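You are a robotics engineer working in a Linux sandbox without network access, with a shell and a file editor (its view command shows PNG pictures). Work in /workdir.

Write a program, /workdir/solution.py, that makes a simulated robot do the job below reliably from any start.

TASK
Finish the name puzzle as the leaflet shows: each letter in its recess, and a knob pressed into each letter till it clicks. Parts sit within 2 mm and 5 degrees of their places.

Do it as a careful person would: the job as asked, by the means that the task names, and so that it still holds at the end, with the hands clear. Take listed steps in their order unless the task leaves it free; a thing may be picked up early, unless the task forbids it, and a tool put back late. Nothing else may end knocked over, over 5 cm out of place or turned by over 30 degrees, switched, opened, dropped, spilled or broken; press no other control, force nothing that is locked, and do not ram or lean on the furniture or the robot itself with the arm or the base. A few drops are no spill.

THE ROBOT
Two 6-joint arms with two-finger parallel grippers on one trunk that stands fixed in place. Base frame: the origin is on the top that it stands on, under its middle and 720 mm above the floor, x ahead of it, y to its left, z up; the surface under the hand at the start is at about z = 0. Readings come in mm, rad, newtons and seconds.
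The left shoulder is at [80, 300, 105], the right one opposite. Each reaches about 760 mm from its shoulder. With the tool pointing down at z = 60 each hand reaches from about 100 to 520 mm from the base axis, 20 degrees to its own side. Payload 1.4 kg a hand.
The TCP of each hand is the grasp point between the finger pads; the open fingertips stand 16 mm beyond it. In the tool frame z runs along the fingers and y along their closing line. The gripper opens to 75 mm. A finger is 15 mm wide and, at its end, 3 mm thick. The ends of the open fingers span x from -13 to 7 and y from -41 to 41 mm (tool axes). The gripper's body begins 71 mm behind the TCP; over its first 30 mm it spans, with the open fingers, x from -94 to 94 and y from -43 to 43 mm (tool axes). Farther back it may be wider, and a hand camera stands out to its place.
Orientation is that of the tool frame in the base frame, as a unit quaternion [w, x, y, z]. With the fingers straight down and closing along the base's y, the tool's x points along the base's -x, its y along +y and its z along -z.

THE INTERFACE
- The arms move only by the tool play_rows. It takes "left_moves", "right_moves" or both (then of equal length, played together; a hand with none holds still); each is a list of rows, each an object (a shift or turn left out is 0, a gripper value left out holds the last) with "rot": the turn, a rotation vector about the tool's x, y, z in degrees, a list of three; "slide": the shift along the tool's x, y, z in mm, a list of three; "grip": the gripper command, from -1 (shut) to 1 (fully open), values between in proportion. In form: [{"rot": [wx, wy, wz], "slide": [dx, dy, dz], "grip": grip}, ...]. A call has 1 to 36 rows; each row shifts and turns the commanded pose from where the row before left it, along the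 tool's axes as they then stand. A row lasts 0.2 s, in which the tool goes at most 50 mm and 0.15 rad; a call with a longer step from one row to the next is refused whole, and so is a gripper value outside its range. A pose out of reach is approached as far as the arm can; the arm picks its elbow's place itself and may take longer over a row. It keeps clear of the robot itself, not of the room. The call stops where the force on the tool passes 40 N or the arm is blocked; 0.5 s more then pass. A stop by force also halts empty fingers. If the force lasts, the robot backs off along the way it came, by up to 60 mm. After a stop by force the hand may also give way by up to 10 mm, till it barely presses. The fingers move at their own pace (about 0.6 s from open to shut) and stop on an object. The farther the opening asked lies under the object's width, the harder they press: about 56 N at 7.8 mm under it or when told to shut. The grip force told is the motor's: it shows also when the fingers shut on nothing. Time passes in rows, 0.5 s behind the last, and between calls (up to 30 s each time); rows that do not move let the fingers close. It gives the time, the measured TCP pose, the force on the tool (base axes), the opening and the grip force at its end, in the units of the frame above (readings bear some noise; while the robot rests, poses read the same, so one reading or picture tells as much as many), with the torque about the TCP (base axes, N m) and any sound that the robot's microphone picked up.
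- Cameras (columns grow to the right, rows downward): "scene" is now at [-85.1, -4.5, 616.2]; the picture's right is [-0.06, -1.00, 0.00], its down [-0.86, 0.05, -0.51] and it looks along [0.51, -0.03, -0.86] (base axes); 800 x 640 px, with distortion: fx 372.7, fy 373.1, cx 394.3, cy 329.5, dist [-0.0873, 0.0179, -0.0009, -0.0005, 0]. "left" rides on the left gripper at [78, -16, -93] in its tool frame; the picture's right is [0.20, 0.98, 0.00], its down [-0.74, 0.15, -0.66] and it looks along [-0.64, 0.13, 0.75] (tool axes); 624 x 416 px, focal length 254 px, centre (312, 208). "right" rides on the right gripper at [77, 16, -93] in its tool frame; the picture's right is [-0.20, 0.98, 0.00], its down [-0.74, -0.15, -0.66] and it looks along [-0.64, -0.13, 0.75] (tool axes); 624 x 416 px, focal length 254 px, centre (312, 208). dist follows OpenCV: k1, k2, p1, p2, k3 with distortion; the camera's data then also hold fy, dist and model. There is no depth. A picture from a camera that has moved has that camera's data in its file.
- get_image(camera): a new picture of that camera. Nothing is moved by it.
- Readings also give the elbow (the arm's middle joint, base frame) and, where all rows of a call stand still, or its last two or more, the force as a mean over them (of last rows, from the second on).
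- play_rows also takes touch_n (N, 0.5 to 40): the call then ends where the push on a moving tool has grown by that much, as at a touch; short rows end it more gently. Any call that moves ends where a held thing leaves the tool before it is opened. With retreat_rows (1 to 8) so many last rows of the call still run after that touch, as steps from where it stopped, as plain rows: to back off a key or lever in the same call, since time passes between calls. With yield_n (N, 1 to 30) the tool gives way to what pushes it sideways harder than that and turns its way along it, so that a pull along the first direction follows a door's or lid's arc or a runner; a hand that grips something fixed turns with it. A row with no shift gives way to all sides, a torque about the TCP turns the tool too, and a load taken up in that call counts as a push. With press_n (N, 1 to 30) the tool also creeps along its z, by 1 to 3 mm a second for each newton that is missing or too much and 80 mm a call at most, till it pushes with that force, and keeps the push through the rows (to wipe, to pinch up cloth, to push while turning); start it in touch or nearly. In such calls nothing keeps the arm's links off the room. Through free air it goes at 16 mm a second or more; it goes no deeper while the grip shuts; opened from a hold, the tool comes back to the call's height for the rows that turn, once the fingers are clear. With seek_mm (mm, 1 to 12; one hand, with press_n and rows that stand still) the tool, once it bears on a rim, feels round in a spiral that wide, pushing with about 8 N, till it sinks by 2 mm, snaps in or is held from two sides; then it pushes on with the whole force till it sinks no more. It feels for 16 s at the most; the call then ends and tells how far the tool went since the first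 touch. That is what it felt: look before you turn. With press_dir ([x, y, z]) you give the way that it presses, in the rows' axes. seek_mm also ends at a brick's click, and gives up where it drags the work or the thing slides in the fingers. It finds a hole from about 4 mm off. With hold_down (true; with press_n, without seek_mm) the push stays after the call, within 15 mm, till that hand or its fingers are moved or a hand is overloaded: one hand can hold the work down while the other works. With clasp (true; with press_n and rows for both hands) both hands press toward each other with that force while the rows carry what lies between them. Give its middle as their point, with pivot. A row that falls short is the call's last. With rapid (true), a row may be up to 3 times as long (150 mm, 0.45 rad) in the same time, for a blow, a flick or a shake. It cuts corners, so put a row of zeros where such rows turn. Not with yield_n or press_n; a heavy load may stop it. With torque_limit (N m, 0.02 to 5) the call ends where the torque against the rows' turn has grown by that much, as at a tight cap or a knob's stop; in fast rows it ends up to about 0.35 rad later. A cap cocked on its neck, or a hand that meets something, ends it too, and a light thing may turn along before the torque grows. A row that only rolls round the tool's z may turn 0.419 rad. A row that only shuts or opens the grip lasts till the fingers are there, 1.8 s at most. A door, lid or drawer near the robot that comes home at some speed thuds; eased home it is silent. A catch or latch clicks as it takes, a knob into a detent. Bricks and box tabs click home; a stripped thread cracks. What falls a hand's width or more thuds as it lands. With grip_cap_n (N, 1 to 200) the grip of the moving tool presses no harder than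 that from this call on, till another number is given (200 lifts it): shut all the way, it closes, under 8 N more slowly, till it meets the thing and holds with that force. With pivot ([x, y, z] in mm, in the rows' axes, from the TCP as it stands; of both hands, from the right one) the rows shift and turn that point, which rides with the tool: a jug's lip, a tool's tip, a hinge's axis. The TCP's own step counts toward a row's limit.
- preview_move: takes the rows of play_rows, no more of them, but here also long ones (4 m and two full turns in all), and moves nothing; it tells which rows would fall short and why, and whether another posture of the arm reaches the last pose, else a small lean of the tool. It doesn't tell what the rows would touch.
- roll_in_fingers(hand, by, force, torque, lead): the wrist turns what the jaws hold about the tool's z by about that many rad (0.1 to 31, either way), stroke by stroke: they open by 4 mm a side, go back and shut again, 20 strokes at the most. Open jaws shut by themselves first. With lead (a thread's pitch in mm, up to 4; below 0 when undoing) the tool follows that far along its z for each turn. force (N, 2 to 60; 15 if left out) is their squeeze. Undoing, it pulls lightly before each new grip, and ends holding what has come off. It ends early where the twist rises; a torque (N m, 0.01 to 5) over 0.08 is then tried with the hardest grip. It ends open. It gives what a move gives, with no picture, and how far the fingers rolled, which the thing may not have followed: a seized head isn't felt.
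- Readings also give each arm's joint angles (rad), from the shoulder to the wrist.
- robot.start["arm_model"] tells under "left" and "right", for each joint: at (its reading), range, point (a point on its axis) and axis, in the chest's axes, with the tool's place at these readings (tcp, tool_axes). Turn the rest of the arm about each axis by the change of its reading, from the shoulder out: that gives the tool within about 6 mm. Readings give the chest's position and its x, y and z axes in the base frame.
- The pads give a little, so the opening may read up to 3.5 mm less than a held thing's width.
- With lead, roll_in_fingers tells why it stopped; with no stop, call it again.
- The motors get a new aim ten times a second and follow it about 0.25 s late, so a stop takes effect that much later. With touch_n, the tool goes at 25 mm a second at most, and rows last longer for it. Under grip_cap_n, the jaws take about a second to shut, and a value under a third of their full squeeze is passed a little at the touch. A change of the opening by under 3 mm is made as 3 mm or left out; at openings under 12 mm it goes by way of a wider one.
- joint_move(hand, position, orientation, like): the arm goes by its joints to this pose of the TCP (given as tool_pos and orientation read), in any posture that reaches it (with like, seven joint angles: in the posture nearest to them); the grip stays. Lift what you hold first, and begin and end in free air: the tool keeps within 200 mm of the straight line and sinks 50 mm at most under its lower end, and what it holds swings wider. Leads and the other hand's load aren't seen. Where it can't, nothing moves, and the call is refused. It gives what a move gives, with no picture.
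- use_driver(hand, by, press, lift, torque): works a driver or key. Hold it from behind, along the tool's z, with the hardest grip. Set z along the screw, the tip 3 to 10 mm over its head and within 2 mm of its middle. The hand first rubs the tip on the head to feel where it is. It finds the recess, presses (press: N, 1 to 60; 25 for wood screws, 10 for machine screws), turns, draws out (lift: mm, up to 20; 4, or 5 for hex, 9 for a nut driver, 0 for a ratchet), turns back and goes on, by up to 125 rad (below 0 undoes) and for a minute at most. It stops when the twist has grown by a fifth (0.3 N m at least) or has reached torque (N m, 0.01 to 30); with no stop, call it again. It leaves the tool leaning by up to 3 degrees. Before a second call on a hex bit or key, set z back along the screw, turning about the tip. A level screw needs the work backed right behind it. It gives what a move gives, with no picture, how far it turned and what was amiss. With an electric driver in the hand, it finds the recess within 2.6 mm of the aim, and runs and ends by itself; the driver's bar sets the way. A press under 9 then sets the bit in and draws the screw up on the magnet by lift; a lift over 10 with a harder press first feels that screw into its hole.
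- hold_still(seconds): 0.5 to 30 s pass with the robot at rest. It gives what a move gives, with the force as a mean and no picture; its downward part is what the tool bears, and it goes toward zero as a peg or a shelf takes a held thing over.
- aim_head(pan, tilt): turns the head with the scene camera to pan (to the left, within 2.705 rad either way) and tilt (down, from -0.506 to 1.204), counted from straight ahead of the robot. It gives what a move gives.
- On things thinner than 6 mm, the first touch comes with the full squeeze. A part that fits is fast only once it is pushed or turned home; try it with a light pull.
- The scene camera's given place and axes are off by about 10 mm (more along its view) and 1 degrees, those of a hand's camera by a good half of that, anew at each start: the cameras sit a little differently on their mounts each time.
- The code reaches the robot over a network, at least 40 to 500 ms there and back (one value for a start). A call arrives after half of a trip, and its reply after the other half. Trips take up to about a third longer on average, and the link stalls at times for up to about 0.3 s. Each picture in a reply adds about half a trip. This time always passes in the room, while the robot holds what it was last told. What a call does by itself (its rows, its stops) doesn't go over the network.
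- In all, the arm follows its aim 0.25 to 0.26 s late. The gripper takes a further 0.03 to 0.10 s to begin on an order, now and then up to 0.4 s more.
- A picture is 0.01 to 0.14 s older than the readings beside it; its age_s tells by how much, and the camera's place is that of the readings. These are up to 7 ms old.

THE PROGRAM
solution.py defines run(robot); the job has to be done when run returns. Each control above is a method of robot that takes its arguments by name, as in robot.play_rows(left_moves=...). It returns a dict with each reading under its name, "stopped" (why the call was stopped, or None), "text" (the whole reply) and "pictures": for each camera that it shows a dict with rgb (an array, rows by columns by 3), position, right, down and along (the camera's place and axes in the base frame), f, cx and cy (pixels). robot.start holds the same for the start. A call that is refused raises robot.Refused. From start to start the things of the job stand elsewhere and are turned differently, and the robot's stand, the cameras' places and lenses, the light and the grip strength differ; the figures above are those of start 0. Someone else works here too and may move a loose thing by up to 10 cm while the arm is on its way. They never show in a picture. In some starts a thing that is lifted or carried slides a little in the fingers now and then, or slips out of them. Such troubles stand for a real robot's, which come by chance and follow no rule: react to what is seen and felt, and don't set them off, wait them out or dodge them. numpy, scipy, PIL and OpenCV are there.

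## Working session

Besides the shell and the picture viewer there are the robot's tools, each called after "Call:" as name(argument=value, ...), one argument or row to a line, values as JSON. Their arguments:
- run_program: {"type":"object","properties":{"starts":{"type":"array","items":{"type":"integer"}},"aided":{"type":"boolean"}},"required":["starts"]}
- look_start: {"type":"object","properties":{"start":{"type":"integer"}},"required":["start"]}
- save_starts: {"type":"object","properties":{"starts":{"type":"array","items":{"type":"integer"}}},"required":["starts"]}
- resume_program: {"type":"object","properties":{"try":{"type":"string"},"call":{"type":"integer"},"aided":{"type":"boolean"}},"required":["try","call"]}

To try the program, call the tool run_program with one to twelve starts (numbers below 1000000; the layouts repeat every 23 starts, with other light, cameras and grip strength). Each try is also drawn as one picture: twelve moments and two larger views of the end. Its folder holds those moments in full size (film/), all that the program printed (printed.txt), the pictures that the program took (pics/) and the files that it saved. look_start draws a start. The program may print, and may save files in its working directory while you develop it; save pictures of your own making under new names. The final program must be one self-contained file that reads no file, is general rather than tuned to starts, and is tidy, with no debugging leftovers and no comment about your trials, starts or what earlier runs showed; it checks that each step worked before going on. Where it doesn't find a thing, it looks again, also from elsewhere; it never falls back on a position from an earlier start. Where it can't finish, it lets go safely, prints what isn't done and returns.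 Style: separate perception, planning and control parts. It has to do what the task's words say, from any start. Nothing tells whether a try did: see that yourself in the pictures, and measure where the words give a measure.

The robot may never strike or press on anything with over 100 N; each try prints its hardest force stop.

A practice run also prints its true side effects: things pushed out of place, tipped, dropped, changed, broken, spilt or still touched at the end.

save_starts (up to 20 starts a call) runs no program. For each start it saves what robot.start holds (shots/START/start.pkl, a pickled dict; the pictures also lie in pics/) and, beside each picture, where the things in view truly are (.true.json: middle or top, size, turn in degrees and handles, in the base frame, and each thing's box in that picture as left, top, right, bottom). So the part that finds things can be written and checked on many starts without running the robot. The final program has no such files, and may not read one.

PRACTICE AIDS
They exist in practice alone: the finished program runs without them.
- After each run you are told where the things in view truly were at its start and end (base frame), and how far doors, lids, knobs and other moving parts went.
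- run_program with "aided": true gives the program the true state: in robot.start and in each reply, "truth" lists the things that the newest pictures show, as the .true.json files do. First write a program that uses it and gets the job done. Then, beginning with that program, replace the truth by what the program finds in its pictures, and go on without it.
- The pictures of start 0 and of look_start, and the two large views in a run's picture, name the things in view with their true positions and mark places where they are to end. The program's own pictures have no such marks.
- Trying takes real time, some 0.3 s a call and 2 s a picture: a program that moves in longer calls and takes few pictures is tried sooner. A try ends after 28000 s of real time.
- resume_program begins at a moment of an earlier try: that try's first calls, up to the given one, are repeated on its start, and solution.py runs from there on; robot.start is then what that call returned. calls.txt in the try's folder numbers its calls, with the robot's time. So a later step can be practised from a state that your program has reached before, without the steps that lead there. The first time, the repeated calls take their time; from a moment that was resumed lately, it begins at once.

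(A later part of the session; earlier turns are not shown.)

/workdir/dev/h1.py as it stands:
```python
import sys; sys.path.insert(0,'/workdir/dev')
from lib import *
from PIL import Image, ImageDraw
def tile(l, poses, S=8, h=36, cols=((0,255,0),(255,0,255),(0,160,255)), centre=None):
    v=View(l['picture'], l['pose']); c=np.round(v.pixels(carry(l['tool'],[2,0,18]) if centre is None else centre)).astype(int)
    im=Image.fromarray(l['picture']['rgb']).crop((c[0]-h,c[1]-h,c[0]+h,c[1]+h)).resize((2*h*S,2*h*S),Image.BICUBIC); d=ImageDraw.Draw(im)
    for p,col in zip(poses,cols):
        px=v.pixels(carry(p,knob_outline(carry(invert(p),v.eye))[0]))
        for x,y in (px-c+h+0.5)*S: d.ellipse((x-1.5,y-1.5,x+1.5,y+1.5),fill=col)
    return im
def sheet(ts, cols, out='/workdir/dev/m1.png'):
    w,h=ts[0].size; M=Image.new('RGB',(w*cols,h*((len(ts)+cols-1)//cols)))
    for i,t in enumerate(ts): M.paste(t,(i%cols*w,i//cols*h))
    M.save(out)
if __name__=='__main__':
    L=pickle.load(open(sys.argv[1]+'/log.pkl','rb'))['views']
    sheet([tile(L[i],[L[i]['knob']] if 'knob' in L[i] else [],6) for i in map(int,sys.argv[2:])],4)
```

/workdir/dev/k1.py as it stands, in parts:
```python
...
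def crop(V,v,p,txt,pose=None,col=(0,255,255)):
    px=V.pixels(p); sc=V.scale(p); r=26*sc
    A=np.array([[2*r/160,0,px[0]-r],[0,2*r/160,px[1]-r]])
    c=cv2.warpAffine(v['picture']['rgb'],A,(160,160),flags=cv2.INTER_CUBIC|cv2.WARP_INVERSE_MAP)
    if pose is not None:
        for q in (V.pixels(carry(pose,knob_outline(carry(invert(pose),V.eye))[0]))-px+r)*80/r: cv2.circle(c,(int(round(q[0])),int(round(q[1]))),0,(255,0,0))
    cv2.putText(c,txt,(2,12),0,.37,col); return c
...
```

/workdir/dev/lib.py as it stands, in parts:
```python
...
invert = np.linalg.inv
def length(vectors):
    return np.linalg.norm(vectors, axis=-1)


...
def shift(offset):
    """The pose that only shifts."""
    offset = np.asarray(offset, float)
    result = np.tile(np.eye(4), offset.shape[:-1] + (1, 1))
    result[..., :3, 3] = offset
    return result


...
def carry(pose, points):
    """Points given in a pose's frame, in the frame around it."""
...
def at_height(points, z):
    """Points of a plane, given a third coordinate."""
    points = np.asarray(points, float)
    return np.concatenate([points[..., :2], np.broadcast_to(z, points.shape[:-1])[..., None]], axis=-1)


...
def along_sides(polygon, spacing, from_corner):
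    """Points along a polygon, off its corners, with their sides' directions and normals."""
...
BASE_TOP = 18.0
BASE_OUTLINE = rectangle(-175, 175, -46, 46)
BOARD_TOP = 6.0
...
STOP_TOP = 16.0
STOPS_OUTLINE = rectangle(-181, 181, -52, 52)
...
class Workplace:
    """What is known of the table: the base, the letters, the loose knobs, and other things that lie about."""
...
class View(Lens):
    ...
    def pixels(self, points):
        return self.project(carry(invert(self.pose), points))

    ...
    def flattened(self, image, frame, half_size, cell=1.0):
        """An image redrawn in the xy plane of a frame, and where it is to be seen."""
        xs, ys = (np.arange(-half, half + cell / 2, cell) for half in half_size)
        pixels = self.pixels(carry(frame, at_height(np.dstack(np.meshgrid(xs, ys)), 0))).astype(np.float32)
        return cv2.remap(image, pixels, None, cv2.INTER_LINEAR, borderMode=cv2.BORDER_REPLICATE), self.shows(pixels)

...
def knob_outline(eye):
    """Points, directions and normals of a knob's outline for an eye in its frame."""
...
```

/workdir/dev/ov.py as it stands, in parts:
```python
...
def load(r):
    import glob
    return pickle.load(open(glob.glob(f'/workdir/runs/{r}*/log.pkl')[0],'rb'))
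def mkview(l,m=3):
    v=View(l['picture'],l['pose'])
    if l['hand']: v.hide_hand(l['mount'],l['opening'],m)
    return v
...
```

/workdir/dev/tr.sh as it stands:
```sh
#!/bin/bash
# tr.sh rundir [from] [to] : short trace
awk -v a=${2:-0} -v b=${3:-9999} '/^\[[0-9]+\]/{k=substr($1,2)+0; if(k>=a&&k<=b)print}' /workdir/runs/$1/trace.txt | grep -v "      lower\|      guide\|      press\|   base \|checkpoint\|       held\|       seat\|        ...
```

```bash
cd /workdir; dev/tr.sh 024_start29 92 110; echo; dev/tr.sh 024_start24 125 220 | head -150
```

```text
[92] held knob [-0.55 0.17 10.67] 66.67 -0.33 11.70
[93] held knob [-1.59 -0.32 10.87] 12.58 0.41 11.70
[94] held knob [-1.8 -0.35 11.14] 12.08 0.74 11.70
[94] letter [-1.4 0.08 -0.53 0.06 0.03 0.52] 0.96 108
[94] aim [ 3.59 -0.78 21.9 ] depth 0.00
[95] held knob [-1.86 -0.27 11.41] 11.79 0.60 11.70
[95] letter [-2.13 0.33 -0.71 -0.08 0.09 0.74] 0.88 109
[95] aim [-0.51 -0.06 10.87] depth 0.00
[95] in -5.16 0
[95] HEARD snap
[95] ===== do_knob E 1966.50
[96] knob 0.84 [ 291.51 -165.69 11.65] [ 0.15 -0.98 -0.12] 0
[96] move right True 4.84 7.00 67.00 [15.79 0. ] [-1.01 -0. 10.33]
[97] hover [0.04 0.42 0.22 0.01 0.36 0. ]
[97] touch 1.30 5.00
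[97] grip 11.70 13.00
[97] expected [-0.17 0. 10.42] 66.93
[98] held knob [ 0.21 -0.08 11.26] 68.07 1.01 11.70
[98] pivot [140. -52. -8.5] 46.00
[99] held knob [-0.22 0.04 11.95] 71.47 0.84 11.70
[100] held knob [-0.27 -0.15 12.41] 74.06 1.73 11.70
[100] pivot [120. -52. -8.5] 46.00
[101] held knob [-0.79 -0.17 13.08] 70.92 1.20 11.70
[102] held knob [-1.12 -0.21 13.23] 65.71 0.44 11.70
[102] pivot [140. -52. -8.5] 46.00
[103] held knob [-1.44 -0.28 13.48] 58.85 -0.31 11.70
[104] held knob [-1.43 -0.19 13.59] 61.42 -0.12 11.70
[104] pivot [140. -52. -8.5] 46.00
[105] held knob [-1.4 -0.26 13.64] 58.47 -0.16 11.70
[106] held knob [-1.53 -0.26 13.75] 56.11 0.31 11.70
[106] pivot [140. -52. -8.5] 46.00
[107] held knob [-1.71 -0.29 14.14] 66.94 1.71 11.70
[108] held knob [-2.38 -0.3 14.51] 41.13 1.05 11.70
[108] SETBACK the knob does not swing into line
[108] laid -2.47 [194.1 -33.94 32.8 ]
[108] ===== do_knob E 2184.40
[109] knob 0.91 [184.84 -33.13 11.65] [-0.84 0.53 -0.12] 0
[109] move left True 2.08 7.00 75.00 [ 7.97 -0. ] [ 0.09 -0. 10.12]
[110] hover [-0.08 -0.46 1.44 0.08 -0.58 0. ]
[110] touch 1.13 5.00
[110] grip 11.70 13.00
[110] expected [ 0.5 0. 10.17] 75.30

[125] held knob [-2.09 -0.28 11.73] 53.59 0.12 11.50
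[126] held knob [-3.64 -0.02 11.56] 15.41 -0.19 11.50
[127] held knob [-3.81 -0.29 11.62] 17.06 0.43 11.50
[127] letter [ 0.16 -0.33 -0.98 -0.18 -0.07 -0.04] 0.97 119
[127] aim [-0.4 -2.36 17.39] depth 0.00
[128] held knob [-4.1 -0.45 11.7 ] 23.23 2.08 11.50
[128] letter [ 0.44 -0.02 -0.79 -0.16 -0.11 -0.05] 0.94 117
[128] aim [-0.98 -1.48 12.39] depth 0.00
[128] in -5.47 0
[128] HEARD snap
[128] ===== do_knob L 2244.50
[129] knob 0.64 [384.43 341.89 11.65] [-0.21 -0.97 -0.12] 0
[129] move left False 13.26 3.50 -83.65 [-0. 24.21] [ 1.2 0. 14.7]
[130] hover [ 0.24 0.28 -1.83 -0.95 0.29 -0.01]
[130] touch 0.09 5.00
[130] grip 11.50 13.00
[130] expected [-1.09 0. 13.72] -83.92
[131] held knob [-0.95 -0.27 14.1 ] -91.47 -1.05 11.50
[131] laid 1.66 [196.64 -6.34 27.05]
[131] ===== do_knob L 2323.00
[132] knob 0.86 [189.96 -7.23 11.65] [-0.86 -0.49 -0.12] 0
[132] move right True 2.73 7.00 83.00 [0. 0.] [ 1.2 -0. 9.5]
[133] hover [ 0.24 -0.46 -1.21 -0.19 -1.35 -0. ]
[133] touch 0.41 5.00
[133] grip 11.50 13.00
[133] expected [1.84 0. 9.54] 82.96
[134] held knob [ 1.28 -0.13 9.66] 82.88 -0.20 11.50
[134] pivot [181. -22. -8.5] 46.00
[135] held knob [ 1.17 -0.11 10. ] 83.04 -0.19 11.50
[136] held knob [ 0.91 -0.18 10.36] 77.45 -0.12 11.50
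[136] pivot [181. -22. -8.5] 46.00
[137] held knob [ 0.75 -0.21 10.54] 75.88 -0.35 11.50
[138] held knob [ 0.48 -0.25 10.68] 57.32 -1.59 11.50
[138] pivot [181. -22. -8.5] 46.00
[139] held knob [ 0.25 -0.23 11.04] 61.09 -1.33 11.50
[140] held knob [ 0.16 -0.22 11.29] 57.81 -0.85 11.50
[140] pivot [181. -0. -8.5] 46.00
[141] held knob [-0.09 -0.33 11.5 ] 56.04 -0.94 11.50
[142] held knob [-0.68 -0.24 11.9 ] 48.54 0.06 11.50
[142] pivot [181. -0. -8.5] 46.00
[143] held knob [-0.9 -0.25 12.34] 48.32 -0.27 11.50
[144] held knob [-2.18 -0.34 12.31] 21.99 -0.00 11.50
[144] SETBACK the knob does not swing into line
[144] laid -1.72 [188.79 -3.24 35.77]
[144] ===== do_knob L 2528.20
[145] knob 0.88 [189.56 -7.21 11.65] [ 0.49 -0.86 -0.12] 0
[145] move right True 2.19 7.00 67.00 [15.79 0. ] [-1.01 0. 10.33]
[146] hover [ 0.09 -0.02 -0.15 -0.12 0.39 -0. ]
[146] touch 1.09 5.00
[146] grip 11.50 13.00
[146] expected [-1.26 0. 10.05] 66.86
[147] held knob [-1.51 -0.19 10.48] 70.35 1.42 11.50
[147] pivot [181. -0. -8.5] 46.00
[148] held knob [-1.85 -0.14 10.97] 67.77 0.63 11.50
[149] held knob [-2.26 -0.14 11.01] 56.84 -0.35 11.50
[149] pivot [181. -0. -8.5] 46.00
[150] held knob [-2.32 -0.1 11.35] 55.25 -1.04 11.50
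[151] held knob [-2.69 -0.24 11.71] 53.85 -0.57 11.50
[151] pivot [181. -0. -8.5] 46.00
[152] held knob [-2.91 -0.2 11.92] 52.44 -1.24 11.50
[153] held knob [-3.62 -0.12 12.04] 33.70 -0.05 11.50
[153] pivot [181. -0. -8.5] 46.00
[154] held knob [-3.82 -0.18 12.12] 34.36 -0.28 11.50
[155] held knob [-4.08 -0.26 12.06] 19.65 0.40 11.50
[155] pivot [181. -0. -8.5] 46.00
[156] held knob [-4.16 -0.34 12.1 ] 20.04 0.69 11.50
[157] held knob [-4.43 0. 12.17] 8.54 -0.44 11.50
[158] held knob [-4.32 -0.6 12.02] 13.16 -2.98 11.50
[158] letter [-0.69 -0.3 -0.82 -0.08 -0.11 0.28] 0.95 74
[158] aim [ 1.15 -3.29 16.71] depth 0.00
[159] held knob [-6.68 -2.55 11.08] -12.16 -0.55 11.50
[159] letter [-0.71 -0.21 -0.77 -0.05 -0.12 0.19] 0.92 76
[159] SETBACK the knob has swung in the fingers
[159] laid 3.84 [182.73 -19.65 31.68]
[159] ===== do_knob L 2716.80
[160] knob 0.65 [161.51 -56.42 11.65] [-0.55 -0.83 -0.12] 0
[160] SETBACK a knob is no longer where it was
[160] ===== do_knob L 2727.10
[161] knob 0.77 [161.84 -56.2 11.65] [-0.56 -0.82 -0.12] 0
[161] move right True 3.01 7.00 91.00 [-7.97 0. ] [ 2.31 -0. 10.12]
[162] hover [ 0.09 -0.57 -0.41 -0.92 -1.01 -0.01]
[162] touch 0.10 5.00
[162] grip 11.50 13.00
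[162] expected [ 2.58 0. 10.05] 91.65
[163] held knob [ 2.9 -0.2 10.29] 91.89 0.07 11.50
[163] pivot [181. -22. -8.5] 53.00
[164] held knob [ 2.68 -0.07 10.56] 91.44 0.09 11.50
[165] held knob [ 2.57 -0.11 10.76] 88.58 0.04 11.50
[165] pivot [181. -22. -8.5] 46.00
[166] held knob [ 2.38 -0.16 10.96] 87.58 0.03 11.50
[167] held knob [ 2.29 -0.06 11.22] 86.68 -0.26 11.50
[167] pivot [181. -22. -8.5] 46.00
[168] held knob [ 2.21 -0.3 11.45] 85.55 0.24 11.50
[169] held knob [ 2.03 -0.17 11.72] 84.37 0.11 11.50
[169] pivot [181. -22. -8.5] 46.00
[170] held knob [ 1.82 -0.34 12.06] 80.36 -0.29 11.50
[171] held knob [ 1.63 -0.28 12.28] 82.22 0.09 11.50
[171] pivot [181. -22. -8.5] 46.00
[172] held knob [ 1.56 -0.26 12.44] 78.95 -0.43 11.50
[173] held knob [ 1.41 -0.34 12.64] 82.03 0.41 11.50
[173] SETBACK the knob does not swing into line
[173] laid -2.82 [188.12 -1.97 25.59]
[173] ===== do_knob L 2921.00
[174] knob 0.86 [191.97 -11.48 11.65] [ 0.49 -0.86 -0.12] 0
[174] move right True 3.09 7.00 83.11 [ 0. -9.95] [ 1.2 -0. 12.24]
[175] hover [ 0.13 0.54 -0.46 0.23 -0.8 0. ]
[175] touch 0.67 5.00
[175] grip 11.50 13.00
[175] expected [ 1.33 0. 11.66] 83.04
[176] held knob [ 1.77 -0.05 11.99] 85.80 2.08 11.50
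[176] pivot [181. -22. -8.5] 46.00
[177] held knob [ 1.67 -0.11 12.38] 86.67 2.06 11.50
[178] held knob [ 1.55 -0.15 12.67] 87.59 1.86 11.50
[178] pivot [181. -22. -8.5] 46.00
[179] held knob [ 1.15 -0.22 12.83] 79.96 0.49 11.50
[180] held knob [ 1.24 -0.28 13.13] 85.12 1.51 11.50
[180] pivot [181. -22. -8.5] 46.00
[181] held knob [ 1. -0.29 13.23] 78.89 0.27 11.50
[182] held knob [ 1.05 -0.34 13.4 ] 83.63 1.28 11.50
[182] pivot [181. -22. -8.5] 46.00
[183] held knob [ 0.9 -0.22 13.44] 78.68 -0.02 11.50
[184] held knob [ 0.9 -0.3 13.54] 81.53 0.86 11.50
[184] pivot [181. -22. -8.5] 46.00
[185] held knob [ 0.79 -0.29 13.63] 77.95 0.02 11.50
[186] held knob [ 0.75 -0.23 13.61] 76.40 -0.02 11.50
[186] SETBACK the knob does not swing into line
[186] laid -1.67 [187.82 -1.35 26.41]
[186] ===== do_knob L 3114.80
[187] knob 0.88 [190.87 -13.98 11.65] [ 0.53 -0.84 -0.12] 0
[187] move right True 4.11 7.00 99.00 [-15.79 0. ] [ 3.41 0. 10.33]
[188] hover [ 0.1 0.56 -0.24 0.38 -1.29 0. ]
[188] touch 0.24 5.00
[188] grip 11.50 13.00
[188] expected [ 4.09 0. 10.16] 98.88
[189] held knob [ 3.36 -0.1 10.29] 100.76 0.58 11.50
[189] pivot [181. -22. -8.5] 60.00
[190] held knob [ 3.16 -0.15 10.6 ] 100.10 0.59 11.50
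[191] held knob [ 2.92 -0.05 10.85] 99.81 0.11 11.50
[191] pivot [181. -22. -8.5] 60.00
[192] held knob [ 2.75 -0.15 11.12] 99.67 0.36 11.50
[193] held knob [ 2.6 -0.14 11.34] 98.50 0.30 11.50
[193] pivot [181. -22. -8.5] 53.00
[194] held knob [ 2.53 -0.32 11.59] 98.90 0.73 11.50
[195] held knob [ 2.35 -0.22 11.75] 98.32 0.44 11.50
[195] pivot [181. -22. -8.5] 53.00
[196] held knob [ 2.15 -0.23 11.94] 97.88 0.17 11.50
[196] STOPPED time_s: 3254.6
[196] SETBACK the right arm was stopped: stopped in row 2 (right hand): the held thing left the tool; the commanded pose is now the measured one
[196] ===== do_knob L 3259.40
[197] knob 0.83 [ 220.45 -254.43 11.65] [ 0.14 0.98 -0.12] 0
```

```bash
cd /workdir/dev; cat > n26.py <<'E'
from ov import *
import sys
G=load(sys.argv[1]); ims=[]
W=Workplace(G['base'])
for i in map(int,sys.argv[2:]):
    l=G['views'][i-1]; v=mkview(l)
    im=Image.fromarray(l['picture']['rgb']).resize((936,624),Image.BICUBIC); d=ImageDraw.Draw(im)
    for o,z in ((STOPS_OUTLINE,STOP_TOP),(STOPS_OUTLINE,BOARD_TOP),(BASE_OUTLINE,BASE_TOP)):
        pts=along_sides(o,3,0)[0]; P=carry(W.base,at_height(pts,z-BASE_TOP)); loc=carry(invert(v.pose),P); px=v.pixels(P[loc[:,2]>10])
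        for x,y in (px+0.5)*1.5: d.ellipse((x-1,y-1,x+1,y+1),fill=(255,0,0) if z==STOP_TOP else (0,255,255) if z==BOARD_TOP else (255,255,0))
    for k in l.get('knobs',[]):
        px=v.pixels(carry(k,knob_outline(carry(invert(k),v.eye))[0]))
        for x,y in (px+0.5)*1.5: d.ellipse((x-1,y-1,x+1,y+1),fill=(0,255,0))
    d.text((3,3),str(i),fill=(255,255,255)); ims.append(im.crop((120,0,816,500)))
sheet(ims,2)
E
python n26.py 024_start24 135 164 166 177; sed -n '/^\[164\]/p;/^\[165\]/p' ../runs/024_start24/trace.txt | cut -c1-140 | head -60
```

```text
[164]       held 0.93 48 0.98 [ 2.68 -0.07 10.56] 91.44
[164]       held 0.93 48 0.98 [ 2.66 -0.07 10.57] 91.45
[164]    held knob [ 2.68 -0.07 10.56] 91.44 0.09 11.50
[164]       lower -5.00 [ -0.47  -0.58 -10.53] [-0.06  0.67  0.09]
[164]       lower 0.00 [ 3.29  2.49 -6.96] [-0.9   0.67  0.43]
[164]       lower -0.36 [ 2.53  1.8  -6.52] [-0.94  0.06  0.03]
[164]       lower 0.00 [ 1.11  1.09 -4.45] [-0.35 -0.03 -0.08]
[164]       lower 2.34 [ 0.15  0.22 -4.57] [-0.13 -0.04 -0.13]
[164]       lower 3.51 [-1.71 -0.64 -3.45] [ 0.2  -0.08 -0.44]
[164]       lower 0.00 [-0.03 -1.05 -1.79] [ 0.16 -0.06 -0.04]
[164]       lower 0.00 [ 0.21 -0.1  -1.2 ] [ 0.08 -0.06 -0.14]
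[164]       lower 0.00 [ 0.36  0.24 -0.41] [ 0.12 -0.06 -0.18]
[164]       guide [0.05 3.35 1.68] [-0.37 -0.01  0.04]
[164]       guide [0.47 1.61 2.55] [-0.23  0.06  0.03]
[164]       guide [1.4  0.74 4.26] [-0.48  0.79  0.48]
[164]       guide [2.12 1.32 1.54] [-0.8   0.72  0.58]
[164]       guide [1.95 0.35 0.62] [-0.94 -0.1   0.04]
[164]       guide [ 1.96 -0.26  0.31] [-0.83 -0.42  0.39]
[164]       guide [ 1.31 -0.08  1.01] [-0.93 -0.08  0.16]
[164]       guide [1.29 1.03 1.36] [-0.81 -0.33  0.05]
[164]       guide [-0.67 -0.97  0.05] [-0.25 -0.07  0.1 ]
[164]       guide [-1.07  0.35 -0.41] [-0.07  0.24 -0.13]
[164]       guide [-2.11  0.22 -1.95] [ 0.47  0.05 -0.38]
[164]       guide [-1.38 -0.06 -0.7 ] [ 0.33  0.32 -0.02]
[164]       guide [-1.37  0.05 -0.68] [ 0.22  0.3  -0.  ]
[164]       guide [-1.34 -0.05 -0.85] [ 0.29 -0.25 -0.12]
[165]       held 0.60 49 0.76 [ 3.4  -0.69 10.33] 18.14
[165]       held 0.89 48 0.96 [ 2.57 -0.11 10.76] 88.58
[165]    held knob [ 2.57 -0.11 10.76] 88.58 0.04 11.50
[165]    pivot [181.  -22.   -8.5] 46.00
```

View /workdir/dev/m1.png

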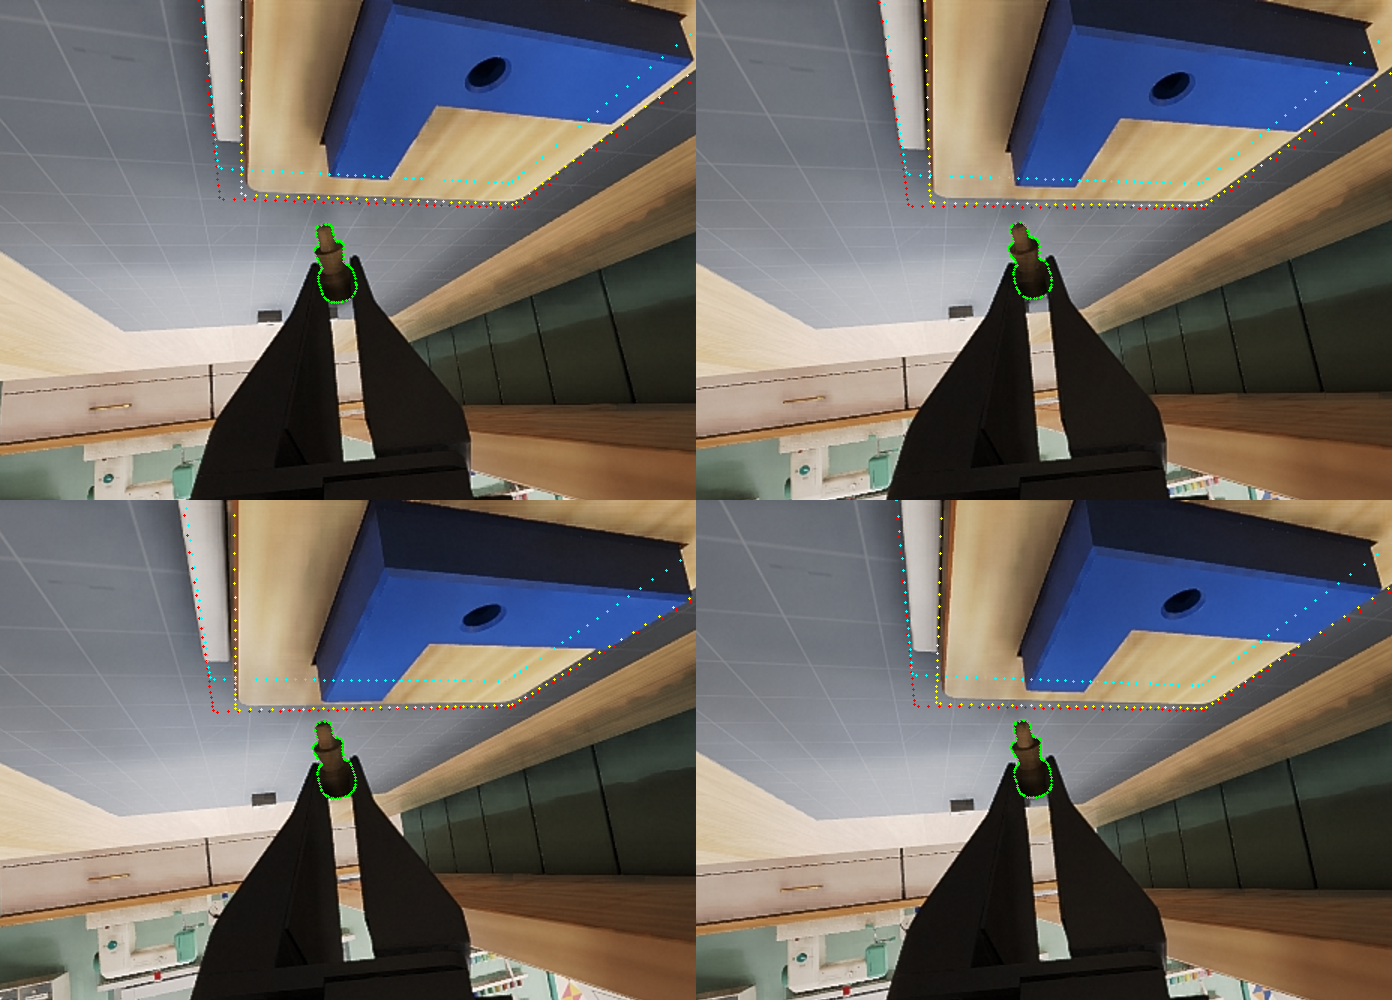

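```bash
cd /workdir/dev; cat > n27.py <<'E'
from ov import *
import sys
ims=[]
for r in sys.argv[1:]:
    G=load(r); W=Workplace(G['base'])
    frame=W.base@shift([0,0,STOP_TOP-BASE_TOP])
    acc=0; wt=0
    for l in G['views'][:40]:
        if not l['hand'] or l['opening']<70: continue
        v=mkview(l)
        flat,seen=v.flattened(v.rgb,frame,(220,80),0.33)
        xs,ys=np.arange(-220,220.1,0.33),np.arange(-80,80.1,0.33)
        P=carry(frame,at_height(np.dstack(np.meshgrid(xs[:flat.shape[1]],ys[:flat.shape[0]])),0))
        d=v.eye-P; w=seen[:P.shape[0],:P.shape[1]]*(d[...,2]/length(d))**12/length(d)**4*1e8
        acc=acc+flat[:P.shape[0],:P.shape[1]]*w[...,None]; wt=wt+w
    im=Image.fromarray(np.uint8(acc/(wt[...,None]+1e-12))[::-1]); d=ImageDraw.Draw(im)
    for u in range(-200,201,20): d.text(((u+220)/0.33-8,2),str(u),fill=(255,0,0)); d.line([((u+220)/0.33,14),((u+220)/0.33,24)],fill=(255,0,0))
    ims.append(im)
sheet(ims,1)
E
python n27.py 024_start24 024_start29 024_start26
```

```text
(no output)
```

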